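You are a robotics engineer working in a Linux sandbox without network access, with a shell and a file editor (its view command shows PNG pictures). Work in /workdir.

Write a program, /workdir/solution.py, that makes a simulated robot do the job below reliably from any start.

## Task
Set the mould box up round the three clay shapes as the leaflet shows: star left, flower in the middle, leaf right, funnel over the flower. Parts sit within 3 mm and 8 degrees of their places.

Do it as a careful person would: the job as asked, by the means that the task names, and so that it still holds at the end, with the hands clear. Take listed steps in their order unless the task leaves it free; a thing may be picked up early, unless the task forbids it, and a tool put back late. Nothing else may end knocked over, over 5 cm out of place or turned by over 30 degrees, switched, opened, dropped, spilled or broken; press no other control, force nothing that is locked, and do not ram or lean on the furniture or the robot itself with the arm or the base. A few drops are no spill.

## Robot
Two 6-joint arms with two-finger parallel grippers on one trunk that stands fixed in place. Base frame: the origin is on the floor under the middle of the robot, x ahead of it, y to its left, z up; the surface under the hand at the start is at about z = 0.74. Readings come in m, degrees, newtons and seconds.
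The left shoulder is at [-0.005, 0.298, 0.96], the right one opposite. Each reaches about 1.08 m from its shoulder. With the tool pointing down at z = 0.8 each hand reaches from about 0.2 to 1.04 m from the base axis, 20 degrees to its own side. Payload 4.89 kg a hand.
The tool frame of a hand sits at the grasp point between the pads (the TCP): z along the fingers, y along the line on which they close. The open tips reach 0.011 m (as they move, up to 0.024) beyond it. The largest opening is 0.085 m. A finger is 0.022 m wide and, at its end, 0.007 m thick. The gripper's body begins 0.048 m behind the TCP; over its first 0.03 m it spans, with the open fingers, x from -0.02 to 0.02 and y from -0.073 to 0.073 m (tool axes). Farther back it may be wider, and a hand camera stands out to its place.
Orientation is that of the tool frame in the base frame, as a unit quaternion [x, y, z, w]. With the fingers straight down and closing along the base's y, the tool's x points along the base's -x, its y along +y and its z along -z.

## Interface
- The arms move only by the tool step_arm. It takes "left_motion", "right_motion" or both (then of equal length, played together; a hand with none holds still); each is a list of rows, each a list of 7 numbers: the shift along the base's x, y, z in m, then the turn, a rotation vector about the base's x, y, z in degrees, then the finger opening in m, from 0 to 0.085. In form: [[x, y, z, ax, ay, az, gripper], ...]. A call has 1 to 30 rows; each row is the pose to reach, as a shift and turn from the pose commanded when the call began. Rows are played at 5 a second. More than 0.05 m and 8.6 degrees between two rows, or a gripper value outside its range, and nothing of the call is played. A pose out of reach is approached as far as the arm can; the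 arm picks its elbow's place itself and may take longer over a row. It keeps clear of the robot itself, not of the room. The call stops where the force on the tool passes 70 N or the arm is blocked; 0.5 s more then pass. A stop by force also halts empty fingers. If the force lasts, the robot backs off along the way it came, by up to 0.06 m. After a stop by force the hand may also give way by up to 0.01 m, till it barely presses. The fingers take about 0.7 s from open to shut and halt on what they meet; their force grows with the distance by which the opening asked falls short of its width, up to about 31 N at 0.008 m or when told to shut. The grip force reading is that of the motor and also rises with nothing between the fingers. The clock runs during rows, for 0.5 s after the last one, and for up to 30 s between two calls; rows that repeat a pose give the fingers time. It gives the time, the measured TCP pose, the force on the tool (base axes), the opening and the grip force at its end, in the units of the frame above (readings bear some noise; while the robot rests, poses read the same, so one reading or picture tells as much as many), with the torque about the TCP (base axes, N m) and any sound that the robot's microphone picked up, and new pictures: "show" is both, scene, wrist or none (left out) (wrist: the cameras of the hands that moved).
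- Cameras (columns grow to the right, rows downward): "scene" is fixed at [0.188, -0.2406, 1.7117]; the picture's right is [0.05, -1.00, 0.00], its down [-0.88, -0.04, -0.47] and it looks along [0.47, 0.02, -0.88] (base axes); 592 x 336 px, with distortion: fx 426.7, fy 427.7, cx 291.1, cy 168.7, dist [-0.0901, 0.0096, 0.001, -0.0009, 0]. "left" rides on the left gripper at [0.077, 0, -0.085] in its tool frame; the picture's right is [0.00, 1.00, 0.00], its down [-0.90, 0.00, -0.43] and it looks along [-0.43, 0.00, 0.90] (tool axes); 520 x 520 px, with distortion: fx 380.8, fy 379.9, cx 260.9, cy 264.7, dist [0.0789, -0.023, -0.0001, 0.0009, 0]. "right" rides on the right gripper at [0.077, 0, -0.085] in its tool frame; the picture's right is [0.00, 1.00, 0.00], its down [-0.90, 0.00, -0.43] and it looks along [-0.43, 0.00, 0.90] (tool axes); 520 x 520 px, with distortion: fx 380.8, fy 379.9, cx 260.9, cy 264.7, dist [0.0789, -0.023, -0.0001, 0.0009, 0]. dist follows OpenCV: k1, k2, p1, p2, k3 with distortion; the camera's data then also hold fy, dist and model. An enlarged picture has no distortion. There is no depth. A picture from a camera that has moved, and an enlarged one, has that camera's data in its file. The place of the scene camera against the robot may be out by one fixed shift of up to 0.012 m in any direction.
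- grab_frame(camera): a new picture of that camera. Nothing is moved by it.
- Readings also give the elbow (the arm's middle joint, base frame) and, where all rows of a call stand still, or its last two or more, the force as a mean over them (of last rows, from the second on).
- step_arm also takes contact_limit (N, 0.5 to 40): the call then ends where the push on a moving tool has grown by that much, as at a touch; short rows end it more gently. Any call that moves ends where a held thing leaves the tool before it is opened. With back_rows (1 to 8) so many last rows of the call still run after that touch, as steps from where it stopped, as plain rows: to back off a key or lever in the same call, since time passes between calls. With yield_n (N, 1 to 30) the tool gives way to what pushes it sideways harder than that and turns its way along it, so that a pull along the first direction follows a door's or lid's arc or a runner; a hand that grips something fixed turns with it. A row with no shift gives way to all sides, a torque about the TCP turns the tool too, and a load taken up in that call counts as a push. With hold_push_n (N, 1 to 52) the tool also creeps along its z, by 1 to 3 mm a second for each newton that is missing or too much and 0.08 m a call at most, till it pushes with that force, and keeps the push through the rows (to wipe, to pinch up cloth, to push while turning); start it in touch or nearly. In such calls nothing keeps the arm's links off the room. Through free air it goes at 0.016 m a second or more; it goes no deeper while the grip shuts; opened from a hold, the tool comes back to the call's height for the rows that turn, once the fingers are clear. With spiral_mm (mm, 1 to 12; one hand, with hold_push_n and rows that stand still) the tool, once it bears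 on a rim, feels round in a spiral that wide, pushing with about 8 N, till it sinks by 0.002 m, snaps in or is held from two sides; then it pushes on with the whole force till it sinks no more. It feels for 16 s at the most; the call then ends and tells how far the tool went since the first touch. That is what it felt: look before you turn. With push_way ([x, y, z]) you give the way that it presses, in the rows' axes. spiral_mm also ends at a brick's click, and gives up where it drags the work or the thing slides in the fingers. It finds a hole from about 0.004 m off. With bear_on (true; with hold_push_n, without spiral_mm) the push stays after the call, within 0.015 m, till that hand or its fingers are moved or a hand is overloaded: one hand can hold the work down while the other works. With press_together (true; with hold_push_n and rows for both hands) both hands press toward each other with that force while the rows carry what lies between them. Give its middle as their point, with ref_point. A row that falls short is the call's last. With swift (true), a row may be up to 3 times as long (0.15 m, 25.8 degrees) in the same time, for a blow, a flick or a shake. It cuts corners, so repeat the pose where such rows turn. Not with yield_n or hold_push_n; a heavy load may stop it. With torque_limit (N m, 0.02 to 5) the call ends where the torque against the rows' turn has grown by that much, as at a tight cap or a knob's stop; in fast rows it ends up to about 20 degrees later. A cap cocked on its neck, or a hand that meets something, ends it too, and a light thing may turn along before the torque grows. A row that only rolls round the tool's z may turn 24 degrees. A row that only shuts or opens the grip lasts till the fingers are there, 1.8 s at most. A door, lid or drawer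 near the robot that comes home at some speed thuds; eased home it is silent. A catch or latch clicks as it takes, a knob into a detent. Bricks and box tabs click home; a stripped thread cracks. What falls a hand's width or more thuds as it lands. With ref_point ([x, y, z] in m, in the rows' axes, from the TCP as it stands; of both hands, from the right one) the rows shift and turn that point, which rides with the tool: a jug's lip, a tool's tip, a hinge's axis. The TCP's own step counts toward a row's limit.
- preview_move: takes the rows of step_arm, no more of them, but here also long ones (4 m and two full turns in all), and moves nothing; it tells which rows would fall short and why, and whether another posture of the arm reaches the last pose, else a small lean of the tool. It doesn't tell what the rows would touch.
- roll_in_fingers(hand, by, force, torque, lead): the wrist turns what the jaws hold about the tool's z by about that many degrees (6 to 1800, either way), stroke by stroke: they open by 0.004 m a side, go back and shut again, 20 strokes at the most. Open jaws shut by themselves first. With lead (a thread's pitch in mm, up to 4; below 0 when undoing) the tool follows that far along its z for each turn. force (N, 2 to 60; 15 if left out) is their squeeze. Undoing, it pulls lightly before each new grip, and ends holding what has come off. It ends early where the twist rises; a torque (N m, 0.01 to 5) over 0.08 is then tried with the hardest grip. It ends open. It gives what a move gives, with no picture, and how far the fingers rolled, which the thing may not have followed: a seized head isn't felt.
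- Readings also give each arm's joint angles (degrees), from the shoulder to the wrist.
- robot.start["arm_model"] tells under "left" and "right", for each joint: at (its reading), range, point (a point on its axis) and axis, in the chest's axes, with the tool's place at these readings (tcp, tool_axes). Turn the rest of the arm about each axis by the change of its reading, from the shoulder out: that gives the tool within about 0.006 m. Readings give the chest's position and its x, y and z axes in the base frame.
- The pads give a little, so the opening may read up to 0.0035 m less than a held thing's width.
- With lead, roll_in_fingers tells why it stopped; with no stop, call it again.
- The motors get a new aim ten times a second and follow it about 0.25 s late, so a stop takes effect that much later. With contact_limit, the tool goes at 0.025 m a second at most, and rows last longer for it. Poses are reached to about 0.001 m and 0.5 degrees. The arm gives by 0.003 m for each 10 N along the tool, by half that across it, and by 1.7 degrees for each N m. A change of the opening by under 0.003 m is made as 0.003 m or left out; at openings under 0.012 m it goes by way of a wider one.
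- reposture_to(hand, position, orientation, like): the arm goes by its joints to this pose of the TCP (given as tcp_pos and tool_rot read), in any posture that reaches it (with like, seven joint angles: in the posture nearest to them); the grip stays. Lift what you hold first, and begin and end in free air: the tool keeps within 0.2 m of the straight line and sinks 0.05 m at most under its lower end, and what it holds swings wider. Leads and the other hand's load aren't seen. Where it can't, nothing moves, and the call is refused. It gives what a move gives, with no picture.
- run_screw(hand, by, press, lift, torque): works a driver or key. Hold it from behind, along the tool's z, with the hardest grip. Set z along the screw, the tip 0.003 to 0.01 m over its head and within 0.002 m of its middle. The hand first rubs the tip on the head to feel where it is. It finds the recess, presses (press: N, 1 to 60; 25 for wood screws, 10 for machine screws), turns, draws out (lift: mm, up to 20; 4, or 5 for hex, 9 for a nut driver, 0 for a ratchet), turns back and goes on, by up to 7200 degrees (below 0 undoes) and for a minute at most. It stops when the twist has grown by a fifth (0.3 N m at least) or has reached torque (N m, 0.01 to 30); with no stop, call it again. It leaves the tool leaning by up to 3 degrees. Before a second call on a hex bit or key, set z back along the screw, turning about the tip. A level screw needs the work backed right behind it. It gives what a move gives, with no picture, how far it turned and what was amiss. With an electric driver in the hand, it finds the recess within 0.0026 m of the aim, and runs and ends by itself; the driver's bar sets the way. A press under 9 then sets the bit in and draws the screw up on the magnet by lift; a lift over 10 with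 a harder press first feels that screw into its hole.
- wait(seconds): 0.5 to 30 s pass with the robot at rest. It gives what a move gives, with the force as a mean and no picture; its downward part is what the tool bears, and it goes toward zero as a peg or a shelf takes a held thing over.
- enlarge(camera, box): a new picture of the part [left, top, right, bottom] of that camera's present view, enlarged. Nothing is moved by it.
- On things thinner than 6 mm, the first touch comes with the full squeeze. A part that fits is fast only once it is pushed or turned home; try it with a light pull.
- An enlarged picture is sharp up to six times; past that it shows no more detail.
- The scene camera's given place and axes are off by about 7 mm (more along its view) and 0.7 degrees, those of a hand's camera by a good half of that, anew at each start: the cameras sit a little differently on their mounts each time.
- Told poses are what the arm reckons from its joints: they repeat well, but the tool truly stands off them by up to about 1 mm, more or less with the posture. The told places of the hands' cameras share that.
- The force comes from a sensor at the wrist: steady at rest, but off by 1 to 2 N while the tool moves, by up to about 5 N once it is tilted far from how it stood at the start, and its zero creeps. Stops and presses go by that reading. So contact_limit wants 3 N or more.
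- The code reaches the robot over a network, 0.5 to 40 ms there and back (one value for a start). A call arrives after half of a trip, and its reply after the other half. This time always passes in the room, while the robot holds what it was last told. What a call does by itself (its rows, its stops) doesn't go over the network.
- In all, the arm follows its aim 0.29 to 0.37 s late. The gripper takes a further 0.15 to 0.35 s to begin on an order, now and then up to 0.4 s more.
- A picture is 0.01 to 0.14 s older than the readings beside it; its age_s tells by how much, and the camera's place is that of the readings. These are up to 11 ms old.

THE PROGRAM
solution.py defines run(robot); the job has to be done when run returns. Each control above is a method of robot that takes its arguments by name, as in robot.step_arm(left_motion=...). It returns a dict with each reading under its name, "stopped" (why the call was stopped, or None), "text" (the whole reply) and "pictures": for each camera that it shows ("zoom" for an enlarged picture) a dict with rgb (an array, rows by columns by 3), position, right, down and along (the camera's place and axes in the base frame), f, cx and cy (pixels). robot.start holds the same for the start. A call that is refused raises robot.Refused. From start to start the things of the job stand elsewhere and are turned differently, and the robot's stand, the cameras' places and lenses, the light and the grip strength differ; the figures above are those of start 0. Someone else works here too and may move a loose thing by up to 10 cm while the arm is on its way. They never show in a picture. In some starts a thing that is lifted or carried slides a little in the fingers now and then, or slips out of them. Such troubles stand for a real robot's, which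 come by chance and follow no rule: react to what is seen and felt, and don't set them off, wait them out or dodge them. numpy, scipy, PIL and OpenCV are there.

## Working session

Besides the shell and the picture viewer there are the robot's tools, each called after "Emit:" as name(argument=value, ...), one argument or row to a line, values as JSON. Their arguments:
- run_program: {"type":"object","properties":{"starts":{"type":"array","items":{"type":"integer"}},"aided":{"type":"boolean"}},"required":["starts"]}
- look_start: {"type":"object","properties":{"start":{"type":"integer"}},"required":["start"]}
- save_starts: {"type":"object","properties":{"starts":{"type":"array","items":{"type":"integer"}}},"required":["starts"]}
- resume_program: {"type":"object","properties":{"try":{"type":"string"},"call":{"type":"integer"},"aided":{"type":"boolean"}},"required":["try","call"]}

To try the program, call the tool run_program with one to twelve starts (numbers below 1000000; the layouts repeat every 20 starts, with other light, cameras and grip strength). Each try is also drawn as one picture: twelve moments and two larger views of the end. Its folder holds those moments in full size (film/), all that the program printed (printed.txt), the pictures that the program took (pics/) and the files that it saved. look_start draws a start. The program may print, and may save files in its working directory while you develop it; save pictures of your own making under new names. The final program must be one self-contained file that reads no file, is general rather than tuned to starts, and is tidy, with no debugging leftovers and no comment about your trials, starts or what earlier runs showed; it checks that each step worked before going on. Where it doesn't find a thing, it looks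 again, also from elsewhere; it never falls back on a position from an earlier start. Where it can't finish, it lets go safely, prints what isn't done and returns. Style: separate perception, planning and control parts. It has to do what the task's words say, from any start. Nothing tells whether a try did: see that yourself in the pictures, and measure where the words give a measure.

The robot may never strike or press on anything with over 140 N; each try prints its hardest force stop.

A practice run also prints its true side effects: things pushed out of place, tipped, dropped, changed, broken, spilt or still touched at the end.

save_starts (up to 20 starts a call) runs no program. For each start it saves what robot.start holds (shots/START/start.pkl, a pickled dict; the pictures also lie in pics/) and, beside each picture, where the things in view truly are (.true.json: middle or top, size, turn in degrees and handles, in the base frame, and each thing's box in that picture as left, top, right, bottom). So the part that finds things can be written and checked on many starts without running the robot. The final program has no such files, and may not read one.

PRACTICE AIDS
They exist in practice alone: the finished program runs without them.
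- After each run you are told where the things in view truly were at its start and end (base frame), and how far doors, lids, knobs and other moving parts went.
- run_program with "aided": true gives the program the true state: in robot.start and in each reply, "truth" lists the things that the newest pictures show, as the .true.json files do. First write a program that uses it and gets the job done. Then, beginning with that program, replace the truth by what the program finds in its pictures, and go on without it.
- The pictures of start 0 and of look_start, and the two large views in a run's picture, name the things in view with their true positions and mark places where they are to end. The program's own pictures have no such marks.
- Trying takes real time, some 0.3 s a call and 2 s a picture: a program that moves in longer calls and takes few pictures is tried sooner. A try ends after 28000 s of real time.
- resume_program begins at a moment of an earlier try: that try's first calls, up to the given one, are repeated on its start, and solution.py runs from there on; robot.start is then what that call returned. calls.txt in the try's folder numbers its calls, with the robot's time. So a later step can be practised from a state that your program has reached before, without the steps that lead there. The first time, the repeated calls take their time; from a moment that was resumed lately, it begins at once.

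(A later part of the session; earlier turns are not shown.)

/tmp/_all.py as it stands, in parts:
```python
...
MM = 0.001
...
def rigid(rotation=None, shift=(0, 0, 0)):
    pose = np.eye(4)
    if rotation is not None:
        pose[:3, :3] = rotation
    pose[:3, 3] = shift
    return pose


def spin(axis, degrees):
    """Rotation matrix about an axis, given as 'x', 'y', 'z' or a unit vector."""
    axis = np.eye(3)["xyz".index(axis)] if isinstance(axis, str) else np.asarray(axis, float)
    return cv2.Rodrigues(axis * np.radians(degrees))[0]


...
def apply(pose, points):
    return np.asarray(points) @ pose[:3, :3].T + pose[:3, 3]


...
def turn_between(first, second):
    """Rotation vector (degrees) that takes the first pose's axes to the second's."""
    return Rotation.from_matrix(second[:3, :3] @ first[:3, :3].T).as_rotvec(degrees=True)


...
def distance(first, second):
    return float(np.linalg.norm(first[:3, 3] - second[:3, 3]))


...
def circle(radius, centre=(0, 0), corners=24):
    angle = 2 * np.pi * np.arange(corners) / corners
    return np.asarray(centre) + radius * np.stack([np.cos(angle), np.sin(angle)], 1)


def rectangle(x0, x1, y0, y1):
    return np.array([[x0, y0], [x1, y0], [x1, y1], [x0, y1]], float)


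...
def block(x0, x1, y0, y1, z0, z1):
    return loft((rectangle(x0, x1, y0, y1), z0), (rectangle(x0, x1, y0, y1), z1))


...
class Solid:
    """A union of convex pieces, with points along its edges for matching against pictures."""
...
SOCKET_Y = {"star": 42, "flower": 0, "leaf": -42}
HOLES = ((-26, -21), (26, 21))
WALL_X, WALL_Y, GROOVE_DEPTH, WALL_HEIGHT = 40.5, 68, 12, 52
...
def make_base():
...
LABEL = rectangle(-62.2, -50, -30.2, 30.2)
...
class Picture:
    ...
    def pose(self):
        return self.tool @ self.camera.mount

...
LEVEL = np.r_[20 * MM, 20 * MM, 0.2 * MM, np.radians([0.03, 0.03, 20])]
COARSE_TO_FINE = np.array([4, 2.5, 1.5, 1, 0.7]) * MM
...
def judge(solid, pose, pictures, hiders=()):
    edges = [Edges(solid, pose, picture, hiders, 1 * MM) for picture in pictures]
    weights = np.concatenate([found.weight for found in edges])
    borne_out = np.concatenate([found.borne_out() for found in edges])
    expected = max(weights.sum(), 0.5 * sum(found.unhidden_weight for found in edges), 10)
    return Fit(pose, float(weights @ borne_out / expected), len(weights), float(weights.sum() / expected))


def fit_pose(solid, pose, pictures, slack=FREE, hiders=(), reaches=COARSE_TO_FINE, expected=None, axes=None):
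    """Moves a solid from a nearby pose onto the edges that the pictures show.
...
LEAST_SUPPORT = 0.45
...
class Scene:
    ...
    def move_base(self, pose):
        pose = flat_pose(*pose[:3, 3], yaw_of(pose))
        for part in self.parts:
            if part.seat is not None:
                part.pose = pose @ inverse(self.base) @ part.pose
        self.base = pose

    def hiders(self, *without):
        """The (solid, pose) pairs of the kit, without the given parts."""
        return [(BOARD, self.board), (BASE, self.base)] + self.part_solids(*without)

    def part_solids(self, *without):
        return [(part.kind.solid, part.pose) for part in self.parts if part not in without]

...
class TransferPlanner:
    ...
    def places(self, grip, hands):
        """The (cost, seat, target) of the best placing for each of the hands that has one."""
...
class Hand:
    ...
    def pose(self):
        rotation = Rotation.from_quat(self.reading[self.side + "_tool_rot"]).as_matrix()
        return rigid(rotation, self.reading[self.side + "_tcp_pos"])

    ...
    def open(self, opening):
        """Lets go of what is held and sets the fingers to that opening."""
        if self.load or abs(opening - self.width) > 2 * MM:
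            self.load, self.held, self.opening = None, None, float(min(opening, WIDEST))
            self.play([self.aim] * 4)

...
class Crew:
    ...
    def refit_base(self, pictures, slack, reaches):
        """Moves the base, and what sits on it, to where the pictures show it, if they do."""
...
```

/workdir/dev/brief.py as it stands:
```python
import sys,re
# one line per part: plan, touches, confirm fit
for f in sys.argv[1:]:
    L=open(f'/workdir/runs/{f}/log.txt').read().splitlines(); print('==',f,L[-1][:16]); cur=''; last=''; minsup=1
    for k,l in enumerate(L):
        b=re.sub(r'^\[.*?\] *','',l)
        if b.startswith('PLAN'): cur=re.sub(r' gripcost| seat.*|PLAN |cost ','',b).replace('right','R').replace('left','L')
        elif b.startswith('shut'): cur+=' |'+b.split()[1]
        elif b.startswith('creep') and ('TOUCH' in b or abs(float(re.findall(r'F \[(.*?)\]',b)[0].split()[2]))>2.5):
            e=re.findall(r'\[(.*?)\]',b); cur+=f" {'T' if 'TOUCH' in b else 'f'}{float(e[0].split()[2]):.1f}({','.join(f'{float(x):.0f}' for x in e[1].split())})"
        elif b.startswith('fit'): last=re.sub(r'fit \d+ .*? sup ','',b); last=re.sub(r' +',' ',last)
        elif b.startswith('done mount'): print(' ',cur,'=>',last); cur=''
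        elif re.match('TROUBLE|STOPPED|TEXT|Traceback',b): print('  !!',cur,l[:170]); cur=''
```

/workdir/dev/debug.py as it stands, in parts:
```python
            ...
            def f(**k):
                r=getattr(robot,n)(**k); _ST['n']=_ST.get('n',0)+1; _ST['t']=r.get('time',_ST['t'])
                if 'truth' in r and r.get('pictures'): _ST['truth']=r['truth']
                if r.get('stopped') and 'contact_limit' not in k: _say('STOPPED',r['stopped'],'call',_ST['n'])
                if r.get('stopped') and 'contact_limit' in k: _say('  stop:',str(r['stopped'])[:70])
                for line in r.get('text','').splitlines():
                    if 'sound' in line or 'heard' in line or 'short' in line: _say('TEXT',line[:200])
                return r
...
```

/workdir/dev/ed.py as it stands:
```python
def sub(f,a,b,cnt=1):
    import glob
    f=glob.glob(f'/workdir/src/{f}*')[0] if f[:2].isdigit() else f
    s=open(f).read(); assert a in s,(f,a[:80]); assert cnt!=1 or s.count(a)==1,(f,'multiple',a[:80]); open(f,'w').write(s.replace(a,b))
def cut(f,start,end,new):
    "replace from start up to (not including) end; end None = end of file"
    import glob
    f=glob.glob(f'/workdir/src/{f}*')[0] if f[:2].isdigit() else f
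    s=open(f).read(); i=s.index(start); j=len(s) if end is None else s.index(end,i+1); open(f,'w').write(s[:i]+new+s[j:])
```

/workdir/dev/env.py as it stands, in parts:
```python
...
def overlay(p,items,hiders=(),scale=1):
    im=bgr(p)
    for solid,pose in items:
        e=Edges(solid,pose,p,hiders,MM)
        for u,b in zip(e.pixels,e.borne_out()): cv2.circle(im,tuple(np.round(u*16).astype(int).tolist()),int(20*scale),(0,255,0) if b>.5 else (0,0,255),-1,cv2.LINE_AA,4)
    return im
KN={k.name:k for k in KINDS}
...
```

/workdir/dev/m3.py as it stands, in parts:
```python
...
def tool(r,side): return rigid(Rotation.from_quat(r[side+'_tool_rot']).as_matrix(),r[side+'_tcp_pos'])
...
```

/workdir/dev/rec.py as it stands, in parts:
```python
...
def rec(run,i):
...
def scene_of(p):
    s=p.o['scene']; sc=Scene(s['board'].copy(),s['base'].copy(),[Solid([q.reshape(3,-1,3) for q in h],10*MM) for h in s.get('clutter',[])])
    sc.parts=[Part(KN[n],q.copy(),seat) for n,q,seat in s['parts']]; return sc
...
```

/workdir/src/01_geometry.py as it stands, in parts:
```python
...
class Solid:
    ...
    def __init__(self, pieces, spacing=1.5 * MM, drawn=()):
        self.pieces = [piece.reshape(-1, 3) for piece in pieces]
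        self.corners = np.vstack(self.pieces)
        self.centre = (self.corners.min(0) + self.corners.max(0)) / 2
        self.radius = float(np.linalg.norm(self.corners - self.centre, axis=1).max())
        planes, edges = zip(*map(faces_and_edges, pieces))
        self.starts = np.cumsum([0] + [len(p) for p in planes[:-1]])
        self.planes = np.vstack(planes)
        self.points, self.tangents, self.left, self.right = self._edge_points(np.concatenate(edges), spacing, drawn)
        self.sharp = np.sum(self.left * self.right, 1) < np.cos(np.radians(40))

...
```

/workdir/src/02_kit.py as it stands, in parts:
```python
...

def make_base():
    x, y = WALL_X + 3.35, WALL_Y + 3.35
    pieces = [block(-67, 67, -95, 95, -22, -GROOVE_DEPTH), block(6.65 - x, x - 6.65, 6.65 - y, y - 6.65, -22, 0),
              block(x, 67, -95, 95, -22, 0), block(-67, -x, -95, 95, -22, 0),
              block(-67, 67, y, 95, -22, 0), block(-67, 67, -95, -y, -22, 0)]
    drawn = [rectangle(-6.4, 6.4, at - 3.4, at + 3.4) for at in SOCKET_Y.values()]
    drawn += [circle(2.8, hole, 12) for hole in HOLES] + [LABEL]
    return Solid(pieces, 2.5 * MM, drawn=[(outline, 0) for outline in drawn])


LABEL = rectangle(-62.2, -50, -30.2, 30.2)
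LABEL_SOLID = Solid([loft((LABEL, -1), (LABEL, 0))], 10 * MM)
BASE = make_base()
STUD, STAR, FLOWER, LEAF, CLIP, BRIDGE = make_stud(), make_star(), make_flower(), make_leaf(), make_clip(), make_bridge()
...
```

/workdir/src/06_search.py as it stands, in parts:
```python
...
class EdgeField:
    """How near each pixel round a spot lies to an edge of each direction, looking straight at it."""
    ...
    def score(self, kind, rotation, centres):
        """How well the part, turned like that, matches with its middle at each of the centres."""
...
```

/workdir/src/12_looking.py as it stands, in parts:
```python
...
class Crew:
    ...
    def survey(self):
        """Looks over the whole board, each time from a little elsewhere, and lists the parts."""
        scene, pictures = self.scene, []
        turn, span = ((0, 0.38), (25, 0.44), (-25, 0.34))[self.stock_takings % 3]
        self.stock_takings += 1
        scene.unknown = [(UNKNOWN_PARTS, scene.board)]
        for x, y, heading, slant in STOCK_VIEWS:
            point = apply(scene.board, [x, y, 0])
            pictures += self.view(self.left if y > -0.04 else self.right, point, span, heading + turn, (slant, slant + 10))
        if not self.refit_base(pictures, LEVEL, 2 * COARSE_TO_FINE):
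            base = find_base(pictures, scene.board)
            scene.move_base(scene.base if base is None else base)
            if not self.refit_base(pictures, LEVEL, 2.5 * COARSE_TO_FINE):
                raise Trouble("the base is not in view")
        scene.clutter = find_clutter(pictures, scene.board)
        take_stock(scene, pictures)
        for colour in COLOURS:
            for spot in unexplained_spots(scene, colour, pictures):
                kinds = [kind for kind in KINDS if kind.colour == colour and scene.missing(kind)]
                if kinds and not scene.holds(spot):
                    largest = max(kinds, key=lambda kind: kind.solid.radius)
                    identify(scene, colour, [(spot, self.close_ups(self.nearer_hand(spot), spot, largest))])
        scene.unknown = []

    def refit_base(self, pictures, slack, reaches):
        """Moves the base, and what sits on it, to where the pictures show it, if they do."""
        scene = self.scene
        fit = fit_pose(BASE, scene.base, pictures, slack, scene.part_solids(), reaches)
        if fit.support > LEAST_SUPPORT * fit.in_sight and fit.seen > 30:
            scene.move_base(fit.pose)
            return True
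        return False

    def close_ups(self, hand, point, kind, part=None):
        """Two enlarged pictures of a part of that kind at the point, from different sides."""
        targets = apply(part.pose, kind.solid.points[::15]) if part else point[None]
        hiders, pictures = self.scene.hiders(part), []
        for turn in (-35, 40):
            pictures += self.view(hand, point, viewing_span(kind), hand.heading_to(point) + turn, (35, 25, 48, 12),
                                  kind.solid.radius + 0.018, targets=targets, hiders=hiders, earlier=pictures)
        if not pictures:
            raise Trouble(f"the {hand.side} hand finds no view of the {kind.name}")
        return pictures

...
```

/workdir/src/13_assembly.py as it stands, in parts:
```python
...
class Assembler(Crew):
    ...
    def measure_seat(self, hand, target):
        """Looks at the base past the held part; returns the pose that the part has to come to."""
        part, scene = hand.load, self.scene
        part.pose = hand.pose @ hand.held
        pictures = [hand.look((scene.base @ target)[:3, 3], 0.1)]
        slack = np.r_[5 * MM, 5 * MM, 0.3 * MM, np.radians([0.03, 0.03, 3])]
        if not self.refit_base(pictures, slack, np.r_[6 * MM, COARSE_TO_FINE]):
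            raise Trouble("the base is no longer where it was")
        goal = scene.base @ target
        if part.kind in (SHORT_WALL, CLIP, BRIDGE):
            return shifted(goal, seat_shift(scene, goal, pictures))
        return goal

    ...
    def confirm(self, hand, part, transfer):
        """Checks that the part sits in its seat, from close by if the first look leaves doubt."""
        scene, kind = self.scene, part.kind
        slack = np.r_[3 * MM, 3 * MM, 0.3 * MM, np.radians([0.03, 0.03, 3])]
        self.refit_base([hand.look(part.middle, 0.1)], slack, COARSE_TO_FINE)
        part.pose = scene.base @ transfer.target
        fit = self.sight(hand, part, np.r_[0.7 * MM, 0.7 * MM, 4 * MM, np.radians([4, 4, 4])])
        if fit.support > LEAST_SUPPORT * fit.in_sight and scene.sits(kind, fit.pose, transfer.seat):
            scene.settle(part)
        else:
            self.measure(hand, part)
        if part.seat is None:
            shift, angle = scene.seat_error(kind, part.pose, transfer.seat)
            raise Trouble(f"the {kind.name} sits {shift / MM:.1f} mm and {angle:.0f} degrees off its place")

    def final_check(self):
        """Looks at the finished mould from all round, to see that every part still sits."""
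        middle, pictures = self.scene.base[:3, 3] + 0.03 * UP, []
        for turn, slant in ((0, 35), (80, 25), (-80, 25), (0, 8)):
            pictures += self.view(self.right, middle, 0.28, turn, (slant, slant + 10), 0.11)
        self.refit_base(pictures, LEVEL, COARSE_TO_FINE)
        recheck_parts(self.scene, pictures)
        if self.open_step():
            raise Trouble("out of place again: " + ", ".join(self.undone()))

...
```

View /workdir/dev/a.png

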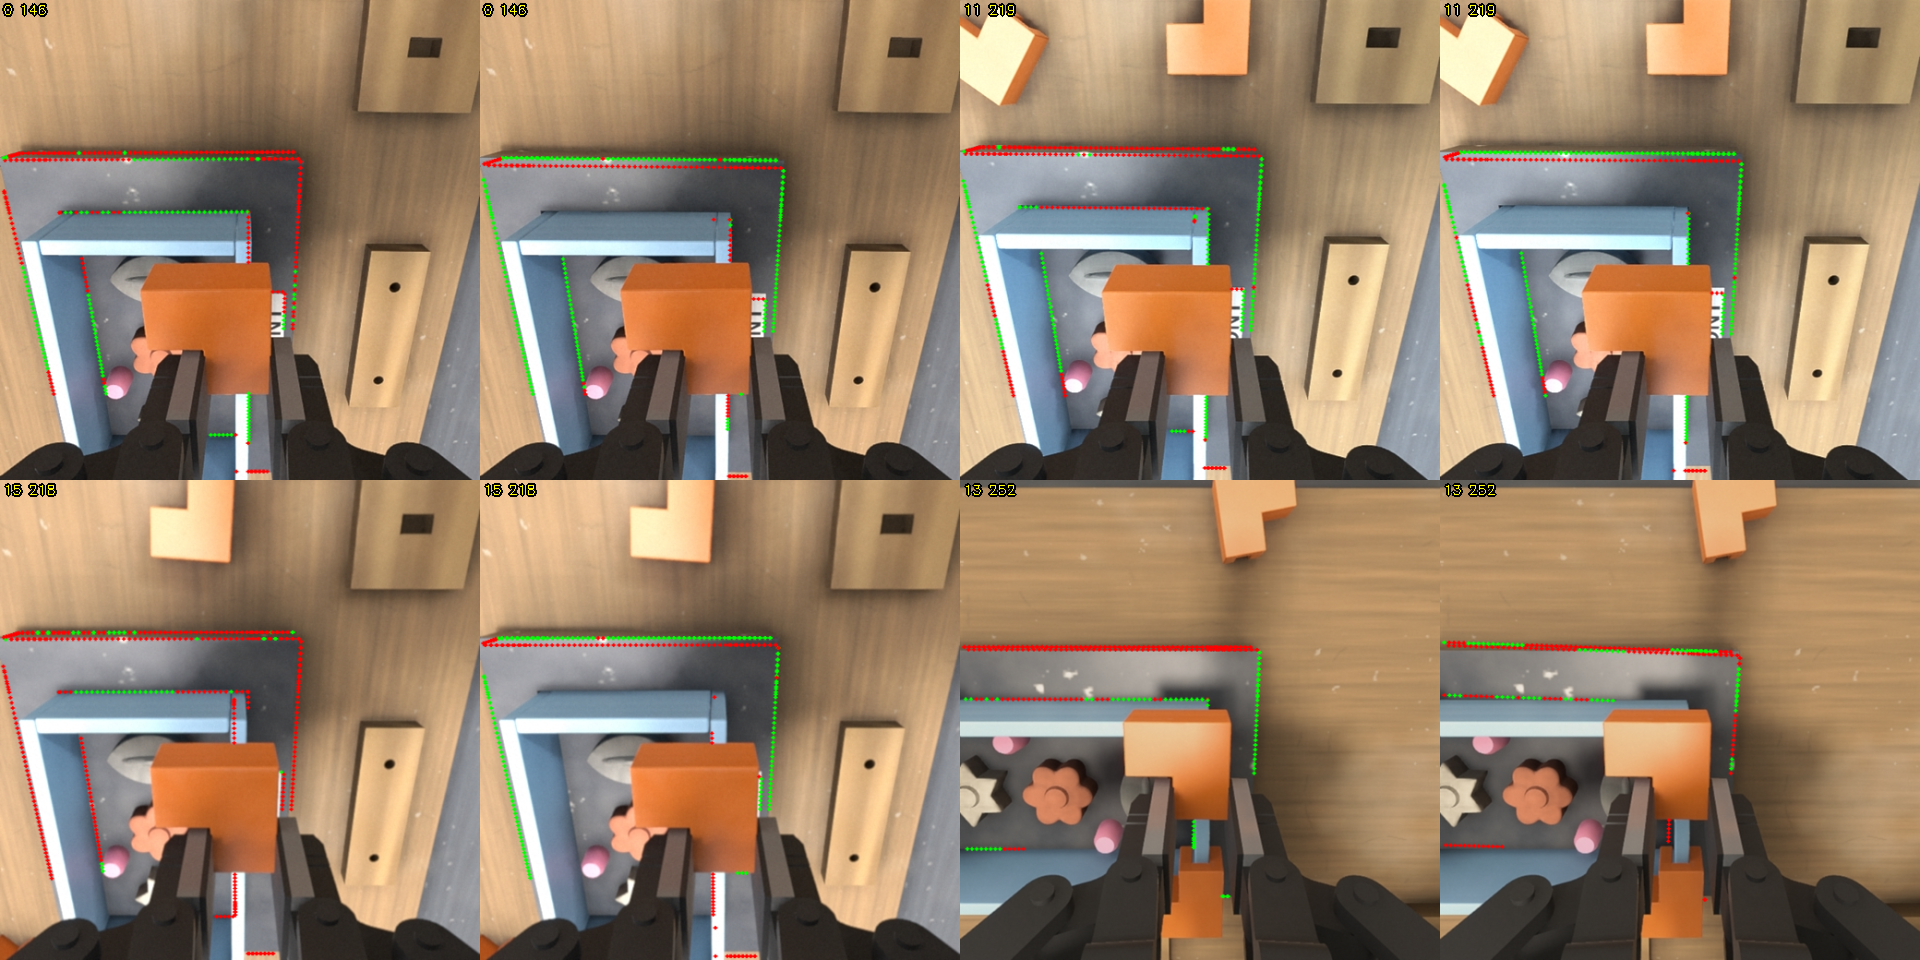

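```bash
cd /workdir/dev && python3 - <<'E'
from ed import *
sub('01',"""        self.pieces = [piece.reshape(-1, 3) for piece in pieces]
""","""        self.lofts, self.pieces = pieces, [piece.reshape(-1, 3) for piece in pieces]
""")
cut('02','def make_base():','LABEL = rect','''@functools.lru_cache(maxsize=4)
def make_mould(seated):
    """The base with the parts that sit on it, given as (kind, index of the place) pairs."""
    x, y = WALL_X + 3.35, WALL_Y + 3.35
    pieces = [block(-67, 67, -95, 95, -22, -GROOVE_DEPTH), block(6.65 - x, x - 6.65, 6.65 - y, y - 6.65, -22, 0),
              block(x, 67, -95, 95, -22, 0), block(-67, -x, -95, 95, -22, 0),
              block(-67, 67, y, 95, -22, 0), block(-67, 67, -95, -y, -22, 0)]
    pieces += [apply(kind.places[seat], piece) for kind, seat in seated for piece in kind.solid.lofts]
    drawn = [rectangle(-6.4, 6.4, at - 3.4, at + 3.4) for at in SOCKET_Y.values()]
    drawn += [circle(2.8, hole, 12) for hole in HOLES] + [LABEL]
    return Solid(pieces, 2.5 * MM, drawn=[(outline, 0) for outline in drawn])


''')
sub('02','BASE = make_base()','BASE = make_mould(())')
E
cat > b1.py <<'E'
from rec import *
for run,i in [('012',k) for k in map(int,sys.argv[1:])]:
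    R=rec(run,i); out=[]; n=0; sups=[]; ts=[]
    for k,(name,pics,p0,p1) in enumerate(R['fits']):
        if name!='base' or len(pics)!=1: continue
        p=R['P'][pics[0]]; sc=scene_of(p); n+=1
        if p.o['load']:
            q=min([q for q in sc.parts if q.kind.name==p.o['load'] and q.seat is None],key=lambda q:distance(q.pose,p.tool@p.o['held'])); q.pose=p.tool@p.o['held']
        t0=time.time()
        seated=[q for q in sc.parts if q.seat is not None]; M=make_mould(tuple((q.kind,q.seat) for q in seated))
        H=sc.part_solids(*seated); tight=np.r_[1*MM,1*MM,.3*MM,np.radians([.03,.03,1])]; wide=np.r_[5*MM,5*MM,.3*MM,np.radians([.03,.03,3])]
        a=fit_pose(M,p0,[p],wide,H,COARSE_TO_FINE[2:]); ts.append(time.time()-t0); c=fit_pose(M,p0,[p],wide,H,np.r_[6*MM,COARSE_TO_FINE]); b=judge(M,p1,[p],H); sups.append(max(a.support,c.support))
        if distance(a.pose,b.pose)>.6*MM or distance(a.pose,c.pose)>.4*MM:
            t=[t for t in p.o['truth'] if 'mould base' in t['name']]
            print(i,k,pics,p.o['where'].split('/')[-1],p.o['load'],f'tight {a.support:.2f}',((a.pose-p0)[:2,3]*1e3).round(1),f'wide {c.support:.2f}',((c.pose-p0)[:2,3]*1e3).round(1),f'run {b.support:.2f}',((p1-p0)[:2,3]*1e3).round(1),'p0',(p0[:2,3]*1e3).round(1),'truth',t and t[0]['centre'][:2])
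        p._blurred={}
    print('==',i,n,'sup pct',np.percentile(sups,[0,10,50,90]).round(2),'t',np.percentile(ts,[50,100]).round(2))
E
(python3 b1.py 0 2 4 6 > o1.txt &  python3 b1.py 11 12 13 15 > o2.txt; wait); cat o1.txt o2.txt
```

```text
0 132 [100] measure_seat short wall tight 0.73 [0.4 0. ] wide 0.73 [0.4 0. ] run 0.50 [1.3 0.2] p0 [ 678.2 -130.7] truth [0.678, -0.13]
0 146 [109] measure_seat clip tight 0.69 [-0.2 -0.3] wide 0.69 [-0.2 -0.3] run 0.57 [-0.1  3. ] p0 [ 678.5 -130.2] truth [0.678, -0.13]
0 151 [111] measure_seat clip tight 0.59 [-0.   0.5] wide 0.73 [-0.1 -3.2] run 0.58 [0.1 0.5] p0 [ 678.3 -127.2] truth [0.678, -0.13]
0 156 [113] measure_seat clip tight 0.63 [-0.2 -0.4] wide 0.55 [-0.2 -2.8] run 0.60 [-0.  -0.4] p0 [ 678.4 -126.7] truth [0.678, -0.13]
0 161 [115] measure_seat clip tight 0.61 [-0.   0.1] wide 0.72 [-0.1 -3.2] run 0.59 [0.1 0.1] p0 [ 678.4 -127.1] truth [0.678, -0.13]
0 166 [117] measure_seat clip tight 0.62 [-0.2  0.1] wide 0.71 [-0.2 -3.2] run 0.61 [-0.   0.1] p0 [ 678.4 -127.1] truth [0.678, -0.13]
0 171 [119] measure_seat clip tight 0.60 [-0.2  0.2] wide 0.70 [-0.2 -3.4] run 0.59 [-0.1  0.2] p0 [ 678.4 -126.9] truth [0.678, -0.13]
0 176 [121] measure_seat clip tight 0.61 [ 0.1 -0.5] wide 0.71 [ 0.1 -3.6] run 0.60 [ 0.2 -0.5] p0 [ 678.3 -126.8] truth [0.678, -0.13]
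0 246 [151] confirm None tight 0.85 [-0.  -0.2] wide 0.85 [-0.  -0.2] run 0.76 [-0.2  0.2] p0 [ 678.2 -130.2] truth [0.678, -0.13]
0 252 [157] measure_seat clip tight 0.75 [ 0.7 -0.5] wide 0.75 [ 0.7 -0.5] run 0.59 [ 0.3 -0.5] p0 [ 678. -130.] truth [0.678, -0.13]
== 0 57 sup pct [0.61 0.7  0.77 0.95] t [0.1  0.33]
2 198 [141] measure_seat clip tight 0.57 [-0.3  2.5] wide 0.84 [-0.2  3. ] run 0.79 [-0.2  3.1] p0 [678.8 -79.6] truth [0.678, -0.076]
2 223 [151] measure_seat clip tight 0.53 [ 0.2 -0.1] wide 0.38 [-0.9  1.9] run 0.50 [ 0.1 -0.1] p0 [678.8 -76.3] truth [0.678, -0.076]
2 281 [176] measure_seat bridge tight 0.79 [-0.3 -0.7] wide 0.79 [-0.3 -0.7] run 0.51 [-0.5  0.2] p0 [678.8 -75.9] truth [0.678, -0.076]
== 2 51 sup pct [0.52 0.64 0.8  0.9 ] t [0.08 0.43]
== 4 45 sup pct [0.69 0.73 0.85 0.94] t [0.06 0.32]
== 6 43 sup pct [0.73 0.75 0.81 0.93] t [0.06 0.35]
11 88 [59] confirm None tight 0.76 [0.  0.6] wide 0.70 [ 0.  -1.5] run 0.70 [ 0.  -1.5] p0 [628.3  19.8] truth [0.628, 0.02]
11 219 [148] measure_seat clip tight 0.66 [-0.1 -0.9] wide 0.66 [-0.1 -0.9] run 0.56 [-0.2  2.2] p0 [628.6  19.8] truth [0.628, 0.02]
11 229 [152] measure_seat clip tight 0.57 [ 0.2 -0.8] wide 0.64 [ 0.2 -4. ] run 0.57 [ 0.1 -0.7] p0 [628.3  22.9] truth [0.628, 0.02]
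11 234 [154] measure_seat clip tight 0.58 [0.1 0.9] wide 0.52 [ 0.1 -1.4] run 0.57 [0.  0.9] p0 [628.5  22.1] truth [0.628, 0.02]
11 311 [187] measure_seat clip tight 0.86 [-0.1 -1.1] wide 0.86 [-0.1 -1.1] run 0.74 [ 0.4 -1. ] p0 [628.8  19.8] truth [0.628, 0.02]
== 11 60 sup pct [0.58 0.61 0.82 0.94] t [0.08 0.3 ]
12 141 [104] measure_seat short wall tight 0.80 [-0.7  0.7] wide 0.80 [-0.7  0.7] run 0.39 [0.2 0.8] p0 [679.3 -31.2] truth [0.678, -0.031]
12 146 [106] measure_seat short wall tight 0.74 [-1.1 -0.3] wide 0.75 [-1.2 -0.3] run 0.46 [-0.1 -0.1] p0 [679.5 -30.4] truth [0.678, -0.031]
12 149 [107] confirm None tight 0.70 [-1.1 -0.1] wide 0.71 [-1.1 -0. ] run 0.45 [-0.1  0.2] p0 [679.5 -30.6] truth [0.678, -0.031]
== 12 43 sup pct [0.68 0.72 0.81 0.93] t [0.06 0.35]
13 252 [164] measure_seat clip tight 0.64 [-0.4  0.1] wide 0.64 [-0.4  0.1] run 0.24 [0.6 1.8] p0 [679.2  20.3] truth [0.678, 0.02]
13 290 [178] measure_seat clip tight 0.78 [-0.1  0.3] wide 0.78 [-0.1  0.3] run 0.74 [-0.1 -0. ] p0 [679.3  20. ] truth [0.678, 0.02]
== 13 45 sup pct [0.64 0.73 0.8  0.94] t [0.07 0.26]
15 218 [149] measure_seat clip tight 0.61 [ 1.2 -0.3] wide 0.61 [ 1.2 -0.3] run 0.54 [1.1 2.7] p0 [777.8  19.7] truth [0.778, 0.02]
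15 228 [153] measure_seat clip tight 0.56 [0.2 0.2] wide 0.48 [ 0.3 -1.5] run 0.54 [0.2 0.2] p0 [778.7  22.5] truth [0.778, 0.02]
15 233 [155] measure_seat clip tight 0.59 [0.4 0. ] wide 0.64 [ 0.4 -3.5] run 0.58 [0.3 0. ] p0 [778.9  22.7] truth [0.778, 0.02]
15 248 [161] measure_seat clip tight 0.59 [-0.  0.] wide 0.63 [-0.  -3.4] run 0.58 [-0.1  0. ] p0 [779.1  22.5] truth [0.778, 0.02]
15 312 [190] measure_seat clip tight 0.76 [1.  0.1] wide 0.76 [1.  0.1] run 0.65 [ 0.4 -0. ] p0 [778.3  19. ] truth [0.778, 0.02]
15 340 [208] measure_seat clip tight 0.74 [ 0.7 -0.3] wide 0.74 [ 0.7 -0.3] run 0.64 [ 0.8 -0.9] p0 [777.8  19.4] truth [0.778, 0.02]
== 15 51 sup pct [0.56 0.59 0.75 0.92] t [0.07 0.31]
```

```bash
cd /workdir/dev && python3 - <<'E'
from ed import *
cut('12','    def refit_base(','    def close_ups','''    def refit_base(self, pictures, slack, reach):
        """Moves the base, with what sits on it, to where the pictures show it, if they do."""
        scene = self.scene
        seated = [part for part in scene.parts if part.seat is not None]
        mould = make_mould(tuple((part.kind, part.seat) for part in seated))
        fit = max((fit_pose(mould, scene.base, pictures, slack, scene.part_solids(*seated), reaches)
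                   for reaches in (COARSE_TO_FINE[2:], np.geomspace(reach, COARSE_TO_FINE[-1], 6))),
                  key=lambda fit: fit.support)
        if fit.support > LEAST_SUPPORT * fit.in_sight and fit.seen > 30:
            scene.move_base(fit.pose)
            return True
        return False

''')
sub('12','self.refit_base(pictures, LEVEL, 2 * COARSE_TO_FINE)','self.refit_base(pictures, LEVEL, 8 * MM)')
sub('12','self.refit_base(pictures, LEVEL, 2.5 * COARSE_TO_FINE)','self.refit_base(pictures, LEVEL, 10 * MM)')
sub('13','self.refit_base(pictures, slack, np.r_[6 * MM, COARSE_TO_FINE])','self.refit_base(pictures, slack, 6 * MM)')
sub('13','slack, COARSE_TO_FINE)\n        part.pose = scene.base @ transfer','slack, 4 * MM)\n        part.pose = scene.base @ transfer')
sub('13','self.refit_base(pictures, LEVEL, COARSE_TO_FINE)','self.refit_base(pictures, LEVEL, 4 * MM)')
s=open('/workdir/src/06_search.py').read()
s+='''

def fit_in_hand(kind, pose, picture, hiders):
    """The fit of a held part, which may have slid and turned between the pads from that pose."""
    solid, axes = kind.solid, picture.tool[:3, :3]
    firm = np.r_[0.8 * MM, 0.4 * MM, 0.6 * MM, np.radians([0.6, 2.5, 2])]
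    loose = np.r_[4 * MM, 0.4 * MM, 4 * MM, np.radians([1, 15, 8])]
    fit = fit_pose(solid, pose, [picture], firm, hiders, COARSE_TO_FINE[1:], axes=axes)
    if fit.support > 0.9 * fit.in_sight:
        return fit
    middle = apply(pose, solid.centre)
    field, guesses = EdgeField(picture, middle, solid.radius), []
    slides = np.array([(x, 0, z) for x in range(-14, 15) for z in range(-14, 19)]) * MM @ axes.T
    for angle in range(-40, 41, 8):
        rotation = spin(axes[:, 1], angle) @ pose[:3, :3]
        scores = field.score(kind, rotation, middle + slides) - 3 * np.linalg.norm(slides, axis=1) - abs(angle) / 1000
        guesses.append((scores.max(), rigid(rotation, middle + slides[scores.argmax()] - rotation @ solid.centre)))
    starts = [pose] + [guess for _, guess in sorted(guesses, key=lambda guess: -guess[0])[:5]]
    slid = max((fit_pose(solid, start, [picture], loose, hiders, np.r_[COARSE_TO_FINE, 0.7 * MM], axes=axes) for start in starts),
               key=lambda fit: fit.support)
    return slid if slid.support > fit.support + 0.07 else fit
'''
open('/workdir/src/06_search.py','w').write(s)
E
cat > b4.py <<'E'
from rec import *
for a in sys.argv[1:]:
    run,i=a.split(':'); R=rec(run,i); S=collections.defaultdict(list); ims=[];lab=[]
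    for p in R['P']:
        if not p.o['where'].endswith('measure_load'): continue
        sc=scene_of(p); kind=KN[p.o['load']]; pose=p.tool@p.o['held']
        q=min([q for q in sc.parts if q.kind is kind and q.seat is None],key=lambda q:distance(q.pose,pose))
        t=time.time(); f=fit_in_hand(kind,pose,p,sc.hiders(q)); t=time.time()-t
        d=p.tool[:3,:3].T@(apply(f.pose,kind.solid.centre)-apply(pose,kind.solid.centre))*1e3; r=p.tool[:3,:3].T@turn_between(pose,f.pose)
        if np.abs(d).max()>1.5 or np.abs(r).max()>4 or f.support<.7*f.in_sight:
            print(i,p.n,kind.name,f'{f.support:.2f}/{f.in_sight:.2f}',d.round(1),r.round(1),f'{t:.1f}s')
            cv2.imwrite(f'/tmp/ih_{i}_{p.n}.png',overlay(p,[(kind.solid,f.pose)],scale=1.5))
        p._blurred={}
E
(python3 b4.py 012:0 012:2 012:4 012:6 011:5 > o1.txt &  python3 b4.py 012:11 012:12 012:13 012:15 011:8 011:10 > o2.txt; wait); cat o1.txt o2.txt
```

```text
0 63 star 0.89/1.00 [-0.3  0.   4.1] [0. 0. 0.] 0.3s
0 72 long wall 0.98/1.00 [0.2 0.1 2.3] [0.1 0.9 0. ] 0.0s
0 156 clip 1.00/1.00 [-0.3 -0.1  1.6] [0.6 3.3 0.4] 0.2s
0 158 clip 0.99/1.00 [-2.5 -0.4  4.2] [0.4 2.4 1.1] 0.4s
0 160 clip 0.99/1.00 [-2.3 -0.5  4.9] [-0.2  4.3  1. ] 0.2s
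0 162 clip 1.00/1.00 [-2.  -0.5  5.5] [-0.4  7.6  1.1] 0.2s
0 164 clip 0.98/1.00 [-3.9 -1.1 10.9] [-1.2 12.4  0.4] 0.4s
0 166 clip 0.99/1.00 [ 0.1 -1.1 10. ] [-1.  22.6  0.9] 0.3s
2 57 flower 0.77/1.00 [-0.7  0.1  0.4] [ 0.2 -4.4 -0.2] 0.3s
2 73 long wall 0.94/1.00 [ 0.2 -0.1  2.2] [-0.  -0.3 -0.1] 0.0s
2 75 long wall 0.99/1.00 [-0.   0.   1.6] [0.  0.2 0.1] 0.0s
2 127 clip 0.97/1.00 [-0.5 -0.2  1.6] [ 0.1 -0.6 -0.4] 0.0s
2 136 clip 0.87/1.00 [ 0.9 -0.3 13.5] [  0.1 -20.7  -0.5] 0.2s
2 138 clip 0.97/1.00 [ 1.7 -0.7  7.9] [-1.7  2.3 -0.4] 0.2s
2 140 clip 0.98/1.00 [ 3.1 -0.3  7.3] [-0.8 28.   1.7] 0.2s
2 142 clip 0.98/1.00 [ 3.3 -0.3  7.2] [-0.9 28.1  1.3] 0.3s
2 144 clip 0.98/1.00 [ 3.3 -0.4  7.3] [-0.9 28.5  1.5] 0.2s
2 146 clip 0.98/1.00 [ 3.3 -0.3  7.5] [-0.8 28.5  1.6] 0.2s
2 148 clip 0.98/1.00 [ 3.2 -0.4  7.6] [-0.8 28.4  1.5] 0.2s
2 150 clip 0.98/1.00 [ 3.2 -0.3  7.6] [-0.8 28.6  1.6] 0.2s
2 152 clip 0.98/1.00 [ 3.2 -0.4  7.8] [-0.8 28.8  1.6] 0.2s
4 56 leaf 0.86/1.00 [ 5.4  0.  -5.6] [-0.2 18.4  0.9] 0.1s
4 155 bridge 0.68/1.00 [-0.1  0.   0.1] [ 0.2  0.7 -0.4] 0.2s
4 157 bridge 0.66/1.00 [-0.1 -0.1  0. ] [-0.1 -0.   0. ] 0.4s
5 79 flower 0.77/1.00 [-0.9  0.1  5.2] [-0.  -1.8  0.1] 0.2s
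11 82 leaf 0.95/1.00 [ 4.3  0.  -4.7] [ 0.3 29.3 -0.8] 0.2s
12 53 leaf 0.90/1.00 [ 0.6  0.  -0.6] [ 0.3 -0.5 -5.1] 0.2s
12 60 star 0.81/1.00 [-1.2  0.1  5.7] [ 0.  -0.2 -0.2] 0.3s
12 67 flower 0.77/1.00 [-0.9  0.   5.2] [ 0.1 -0.7 -0. ] 0.2s
12 69 flower 0.77/1.00 [-2.2 -0.3  5. ] [-0.   2.9  1.4] 0.2s
13 77 flower 0.83/1.00 [-0.3  0.1  0. ] [-0.  -0.6  4.6] 0.2s
13 116 long wall 1.00/1.00 [-0.4 -0.   2.6] [-0.   0.1  0. ] 0.0s
13 134 short wall 0.97/1.00 [1.3 0.2 1.7] [-0.1 -0.2 -0.2] 0.0s
13 161 clip 0.98/1.00 [0.1 0.2 5.2] [ -0.  -10.3  -0.1] 0.4s
```

```bash
cd /workdir && python3 dev/brief.py 012_start11 012_start15 012_start13 012_start12 012_start4 | grep -v "wall\|bridge\|stud" | cut -c1-330
```

```text
== 012_start11 [1444s cpu126] d
  !! star 5.7 R->L w 6/30 0.1 tilt 0/0 |6.0 |30.4 [382s cpu95] TROUBLE in advance/mount/confirm the star sits 2.5 mm and 1 degrees off its place
  leaf 7.5 R->L w 12/25 0.4 tilt 33/0 |13.2 |24.8 => 0.85/1.00 n177 d [-0.3 0.4 1.1] [-0.2 -0.2 0.2]
  flower 1.1 R->R w 30/30 0.8 tilt 1/0 |30.4 => 0.83/1.00 n253 d [-0.2 -0.1 -0.1] [-0.7 0. 0.3]
  star 0.7 R->R w 30/30 0.4 tilt 0/0 |30.4 => 0.89/1.00 n215 d [ 0.3 -0. 0.2] [-0.1 -0.2 0.2]
  !! clip 0.3 R->R w 18/18 0.2 tilt 1/0 |18.0 T11.9(-0,-0,1) T12.0(0,-0,1) T12.3(-0,-1,1) T12.1(0,-1,1) T12.2(0,-1,1) T11.8(0,-0,0) T12.1(0,-0,1) T12.2(0,0,1) [1034s cpu113] TROUBLE in advance/mount/insert the clip does not go into its place
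  clip 0.2 L->L w 18/18 0.2 tilt 1/0 |18.0 f0.9(-0,-1,3) => 0.94/1.00 n274 d [ 0.2 -0.1 0.9] [ 0.2 0.7 -0. ]
  clip 1.2 R->R w 18/18 0.2 tilt 14/15 |18.0 f1.0(-0,-0,3) => 0.79/1.00 n640 d [-0.3 -0.2 0.4] [-1.6 -0.8 -0.5]
  clip 0.4 R->R w 18/18 0.2 tilt 1/0 |18.0 T11.5(-1,0,1) T11.7(-1,1,2) => 0.97/1.00 n613 d [1. 0. 0.1] [-1.2 0.1 -0. ]
  clip 0.4 L->L w 18/18 0.2 tilt 1/0 |18.0 f0.9(-1,-1,3) => 0.95/1.00 n238 d [ 0.8 -0. 1.3] [ 0.1 -0.3 -0.2]
== 012_start15 [1367s cpu146] d
  !! leaf 7.5 L->R w 42/25 2.0 tilt 3/0 [288s cpu52] TROUBLE in advance/mount/take/shut_on the fingers shut to 36.1 mm on a leaf of 42.0 mm
  !! leaf 7.6 L->R w 42/25 2.0 tilt 7/0 [395s cpu117] TROUBLE in advance/mount/take/shut_on the fingers shut to 32.0 mm on a leaf of 42.0 mm
  star 0.8 L->L w 30/30 0.4 tilt 0/0 |30.4 => 0.95/1.00 n214 d [-0.1 -0. 0. ] [-0.1 0.1 -0.3]
  flower 0.5 R->R w 30/30 0.2 tilt 0/0 |30.4 => 0.81/1.00 n253 d [-0.4 -0. 0.1] [ 0.5 -0.2 0.3]
  leaf 7.9 L->R w 12/42 0.3 tilt 5/0 |13.1 |42.1 f1.8(-1,0,5) => 0.86/1.00 n176 d [ 0.1 -0.1 1.4] [-0.4 0.2 0.6]
  !! clip 0.2 R->R w 18/18 0.2 tilt 0/0 |17.9 T12.2(-0,-0,2) T12.4(-0,-0,2) T12.6(0,0,1) T12.3(0,0,2) T12.4(-0,0,2) T12.6(-0,0,2) T12.6(0,-0,2) T12.3(-0,0,2) [981s cpu135] TROUBLE in advance/mount/insert the clip does not go into its place
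  clip 0.4 R->R w 18/18 0.2 tilt 0/0 |17.9 T1.1(-0,0,2) => 0.95/1.00 n236 d [0.7 0.4 0.8] [-0.3 -0. -0.1]
  clip 0.4 R->R w 18/18 0.2 tilt 1/0 |17.9 f1.1(-0,1,4) => 0.89/1.00 n238 d [-0.3 -0. 1.4] [0.7 1.6 0.2]
  clip 0.6 L->L w 18/18 0.2 tilt 1/0 |17.9 => 0.95/1.00 n274 d [-0.3 0.3 0.3] [ 0.8 0.2 -0.3]
  clip 0.4 R->R w 18/18 0.2 tilt 0/0 |17.9 f0.8(-0,-1,4) => 0.93/1.00 n235 d [-0.3 0.4 0.6] [-1.3 0.2 -0.6]
== 012_start13 [1449s cpu143] d
  leaf 5.6 L->R w 6/25 0.1 tilt 1/0 |6.1 |24.8 T1.1(0,0,1) => 0.77/1.00 n180 d [-0. -0.4 1.2] [-0. -0.3 0.1]
  !! flower 7.8 L->R w 33/30 1.5 tilt 0/0 |33.1 [383s cpu107] STOPPED stopped in row 9 (left hand): the held thing left the tool; the commanded pose is now the measured one call 162
  !!  [383s cpu107] TROUBLE in advance/mount/hand_over the flower has left the left hand
  flower 7.3 L->R w 12/33 0.3 tilt 1/0 |13.3 |33.5 => 0.87/1.00 n238 d [-0.4 0.2 -0.1] [ 0.1 -0.2 -1. ]
  !! star 0.7 L->L w 30/30 0.4 tilt 0/0 [583s cpu118] TROUBLE in advance/mount/take the star is no longer where it was
  star 5.9 R->L w 12/30 0.3 tilt 0/0 |13.3 |30.2 => 0.94/1.00 n215 d [-0. 0.2 0.1] [-0.1 0. -0.2]
  clip 0.4 L->L w 18/18 0.2 tilt 0/0 |18.0 f0.7(-0,-0,3) => 0.96/1.00 n236 d [-0.5 0.2 0.9] [ 1.3 -0.2 -0.1]
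  clip 0.2 L->L w 18/18 0.2 tilt 0/0 |18.0 f0.5(-1,-0,3) => 0.96/1.00 n229 d [0.1 0.7 0.5] [-0.4 0.9 0.2]
  !! clip 0.4 R->R w 18/18 0.2 tilt 1/0 |18.0 [1148s cpu133] TROUBLE in advance/mount/insert/measure_seat the base is no longer where it was
  clip 1.6 R->R w 18/18 0.3 tilt 15/15 |18.0 => 0.96/1.00 n615 d [ 0.9 -0. 0.8] [-0.5 -0.2 -0.1]
  clip 0.3 L->L w 18/18 0.2 tilt 0/0 |18.0 => 0.96/1.00 n274 d [-0.2 0.3 0.3] [-0.2 0.7 -0.1]
== 012_start12 [999s cpu118] do
  leaf 11.2 R->L w 12/42 0.6 tilt 36/0 |13.3 |42.0 f1.7(0,-0,3) => 0.86/1.00 n176 d [0. 0.1 1.5] [-0. -0.2 0.1]
  star 0.6 R->R w 30/30 0.4 tilt 0/0 |30.4 => 0.85/1.00 n216 d [-0.1 -0.2 -0.2] [-0.4 0.3 -0.6]
  flower 0.6 R->R w 30/30 0.2 tilt 0/0 |30.4 => 0.83/1.00 n254 d [-0.1 0. 0.1] [-0.1 0.1 0.8]
  clip 0.2 L->L w 18/18 0.2 tilt 0/0 |17.9 => 0.93/1.00 n274 d [-0. -0.5 0.4] [0.4 0.9 0.3]
  clip 0.3 L->L w 18/18 0.2 tilt 0/0 |17.9 => 0.94/1.00 n274 d [-0.1 0.4 0.3] [0.7 0.1 0.1]
  clip 0.4 R->R w 18/18 0.2 tilt 1/0 |17.9 => 0.93/1.00 n274 d [ 0.2 -0.2 0.1] [0.3 0.4 0.2]
  clip 1.7 R->R w 18/18 0.3 tilt 15/15 |17.9 => 0.97/1.00 n176 d [ 0. 0.2 -0. ] [-0.7 -1.3 0.1]
== 012_start4 [1027s cpu110] d
  leaf 7.0 L->R w 12/25 0.4 tilt 26/0 |12.9 f0.2(0,0,-3) |25.0 f1.3(-1,0,3) => 0.85/1.00 n177 d [0. 0. 1.4] [-0.1 0.2 0.5]
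  star 0.7 L->L w 30/30 0.4 tilt 0/0 |30.4 => 0.85/1.00 n215 d [ 0.3 0.1 -0.2] [-0.4 0.4 0. ]
  flower 0.6 R->R w 30/30 0.2 tilt 0/0 |30.4 => 0.81/1.00 n255 d [-0. 0.1 -0. ] [0.3 0.4 0.6]
  clip 0.4 R->R w 18/18 0.2 tilt 0/0 |17.9 f1.5(-1,0,3) => 0.91/1.00 n599 d [0.1 0.4 1.1] [ 0.1 -0.2 0.2]
  clip 0.5 R->R w 18/18 0.2 tilt 0/0 |17.9 => 0.93/1.00 n274 d [ 0.5 -0.3 0.4] [-0.4 0.4 0.3]
  clip 0.4 R->R w 18/18 0.3 tilt 1/0 |17.9 => 0.94/1.00 n274 d [ 0.1 -0.3 0.4] [ 0.5 0.4 -0.2]
  clip 0.2 R->R w 18/18 0.2 tilt 0/0 |17.9 => 0.95/1.00 n274 d [-0.3 -0.3 0.3] [-0.1 0.7 0.6]
```

```bash
cd /workdir && n=$(grep -n "TROUBLE" runs/012_start11/log.txt | head -1 | cut -d: -f1); awk -v n=$n 'NR>n-17 && NR<=n+3' runs/012_start11/log.txt | cut -c1-170; grep -n "star" runs/012_start11/log.txt | sed -n '14,34p' | cut -c1-150
```

```text
[347s cpu52] done hand_over call 148
[358s cpu94]    fit 82 star pics [55] sup 0.87/1.00 n163 d [ 0.5 -0.6  0.1] [-0.4  0.1  0.2]
[358s cpu94]    fit 83 star pics [55] sup 0.87/1.00 n164 d [ 0.5 -0.7 -0. ] [-0.5  0.1  0.1]
[358s cpu94]    fit 84 base pics [56] sup 0.79/1.00 n656 d [-0.1 -0.3  0.1] [ 0.   0.  -0.1]
[363s cpu94]   creep  err [-0.33 -0.1  -0.36] 0.32 F [-0.4  0.2  0. ] call 154
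[363s cpu94]    fit 85 star pics [57] sup 0.87/1.00 n161 d [ 0.  -0.1 -0.1] [-0.5 -0.3  0.1]
[363s cpu94]    fit 86 star pics [57] sup 0.87/1.00 n160 d [ 0.1 -0.1 -0.2] [-0.8 -0.4  0.1]
[363s cpu94]    fit 87 base pics [58] sup 0.81/1.00 n593 d [-0.3 -0.   0.2] [0. 0. 0.]
[365s cpu94]   creep  err [ 0.92 -0.5   0.6 ] 0.20 F [-0.8 -0.8 -0.7] call 157
[369s cpu94]   creep  err [-0.28  0.2  -0.1 ] 0.28 F [-1.2 -1.4  0.3] call 158
[373s cpu94] done insert call 160
[373s cpu94]    fit 88 base pics [59] sup 0.74/1.00 n659 d [ 0.  -1.5 -0.1] [0.  0.  0.1]
[373s cpu94]    fit 89 star pics [60] sup 0.93/1.00 n215 d [ 0.   2.  -0.2] [-0.5 -0.4 -0.4]
[382s cpu94]    fit 90 star pics [61, 62] sup 0.85/1.00 n426 d [-0.4  2.5  0.4] [-0.3 -0.  -0.5]
[382s cpu95]    search 91 star [628.  60. 776.] pics [61, 62] sup 0.85/1.00 [627.9  62.7 774.4] t0.3 y179.6
[382s cpu95] measured left star [627.9  62.7 776.8] [627.9  62.7 774.4] t0.3 y179.6
[382s cpu95] TROUBLE in advance/mount/confirm the star sits 2.5 mm and 1 degrees off its place
[435s cpu96]    fit 92 base pics [63, 64, 65, 66, 67, 68, 69, 70, 71] sup 0.60/1.00 n6654 d [-0.2  2.  -0.8] [ 0.   0.  -0.1]
[435s cpu96]    fit 93 long wall pics [63, 64, 65] sup 0.94/1.00 n663 d [ 0.   0.2 -0.3] [ 0.  -0.3  0. ]
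[435s cpu96]    fit 94 short wall pics [71, 63, 64, 67] sup 0.76/1.00 n596 d [-0.5 -0.3 -0. ] [-0.6  0.5 -0.5]
124:[358s cpu94]    fit 82 star pics [55] sup 0.87/1.00 n163 d [ 0.5 -0.6  0.1] [-0.4  0.1  0.2]
125:[358s cpu94]    fit 83 star pics [55] sup 0.87/1.00 n164 d [ 0.5 -0.7 -0. ] [-0.5  0.1  0.1]
128:[363s cpu94]    fit 85 star pics [57] sup 0.87/1.00 n161 d [ 0.  -0.1 -0.1] [-0.5 -0.3  0.1]
129:[363s cpu94]    fit 86 star pics [57] sup 0.87/1.00 n160 d [ 0.1 -0.1 -0.2] [-0.8 -0.4  0.1]
135:[373s cpu94]    fit 89 star pics [60] sup 0.93/1.00 n215 d [ 0.   2.  -0.2] [-0.5 -0.4 -0.4]
136:[382s cpu94]    fit 90 star pics [61, 62] sup 0.85/1.00 n426 d [-0.4  2.5  0.4] [-0.3 -0.  -0.5]
137:[382s cpu95]    search 91 star [628.  60. 776.] pics [61, 62] sup 0.85/1.00 [627.9  62.7 774.4] t0.3 y179.6
138:[382s cpu95] measured left star [627.9  62.7 776.8] [627.9  62.7 774.4] t0.3 y179.6
139:[382s cpu95] TROUBLE in advance/mount/confirm the star sits 2.5 mm and 1 degrees off its place
156:[435s cpu96]    fit 108 star pics [65, 66, 64, 71] sup 0.58/1.00 n796 d [ 0.2 -0.3 -0.5] [-0.5 -0.4 -0.7]
157:[435s cpu96] survey [('long wall', None, 533, 240, 780, 0), ('short wall', None, 588, 240, 781, 0), ('long wall', None, 643, 240, 780, 0), ('short
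176:[493s cpu99]    fit 125 star pics [79, 80] sup 0.82/1.00 n426 d [-0.4  0.3  0.8] [-0.  -0.3 -0.1]
177:[493s cpu99]    search 126 star [628.  63. 777.] pics [79, 80] sup 0.82/1.00 [627.5  63.  775.2] t0.5 y-0.4
178:[493s cpu99] measured left star [627.5  63.  777.6] [627.5  63.  775.2] t0.5 y179.6
222:[621s cpu105] PLAN star cost 0.7 right->right w 30/30 gripcost 0.4 tilt 0/0 seat 0 tcp [ 0.  -0.  26.7]
223:[631s cpu105]    fit 148 star pics [97] sup 0.90/1.00 n215 d [-0.1 -1.1 -0.7] [ 0.1 -0.  -0. ]
227:[643s cpu105]    fit 149 star pics [98] sup 0.83/1.00 n160 d [-0.2  0.3 -0.4] [ 0.7  0.2 -0.1]
228:[643s cpu105]    fit 150 star pics [98] sup 0.83/1.00 n160 d [-0.3  0.5 -0.8] [ 0.8 -0.1 -0.1]
231:[647s cpu106]    fit 152 star pics [100] sup 0.86/1.00 n160 d [-0.1  0.1 -0.2] [0.3 0.1 0.1]
232:[647s cpu106]    fit 153 star pics [100] sup 0.86/1.00 n160 d [-0.1  0.2 -0.3] [0.4 0.2 0.1]
238:[657s cpu106]    fit 156 star pics [103] sup 0.89/1.00 n215 d [ 0.3 -0.   0.2] [-0.1 -0.2  0.2]
```

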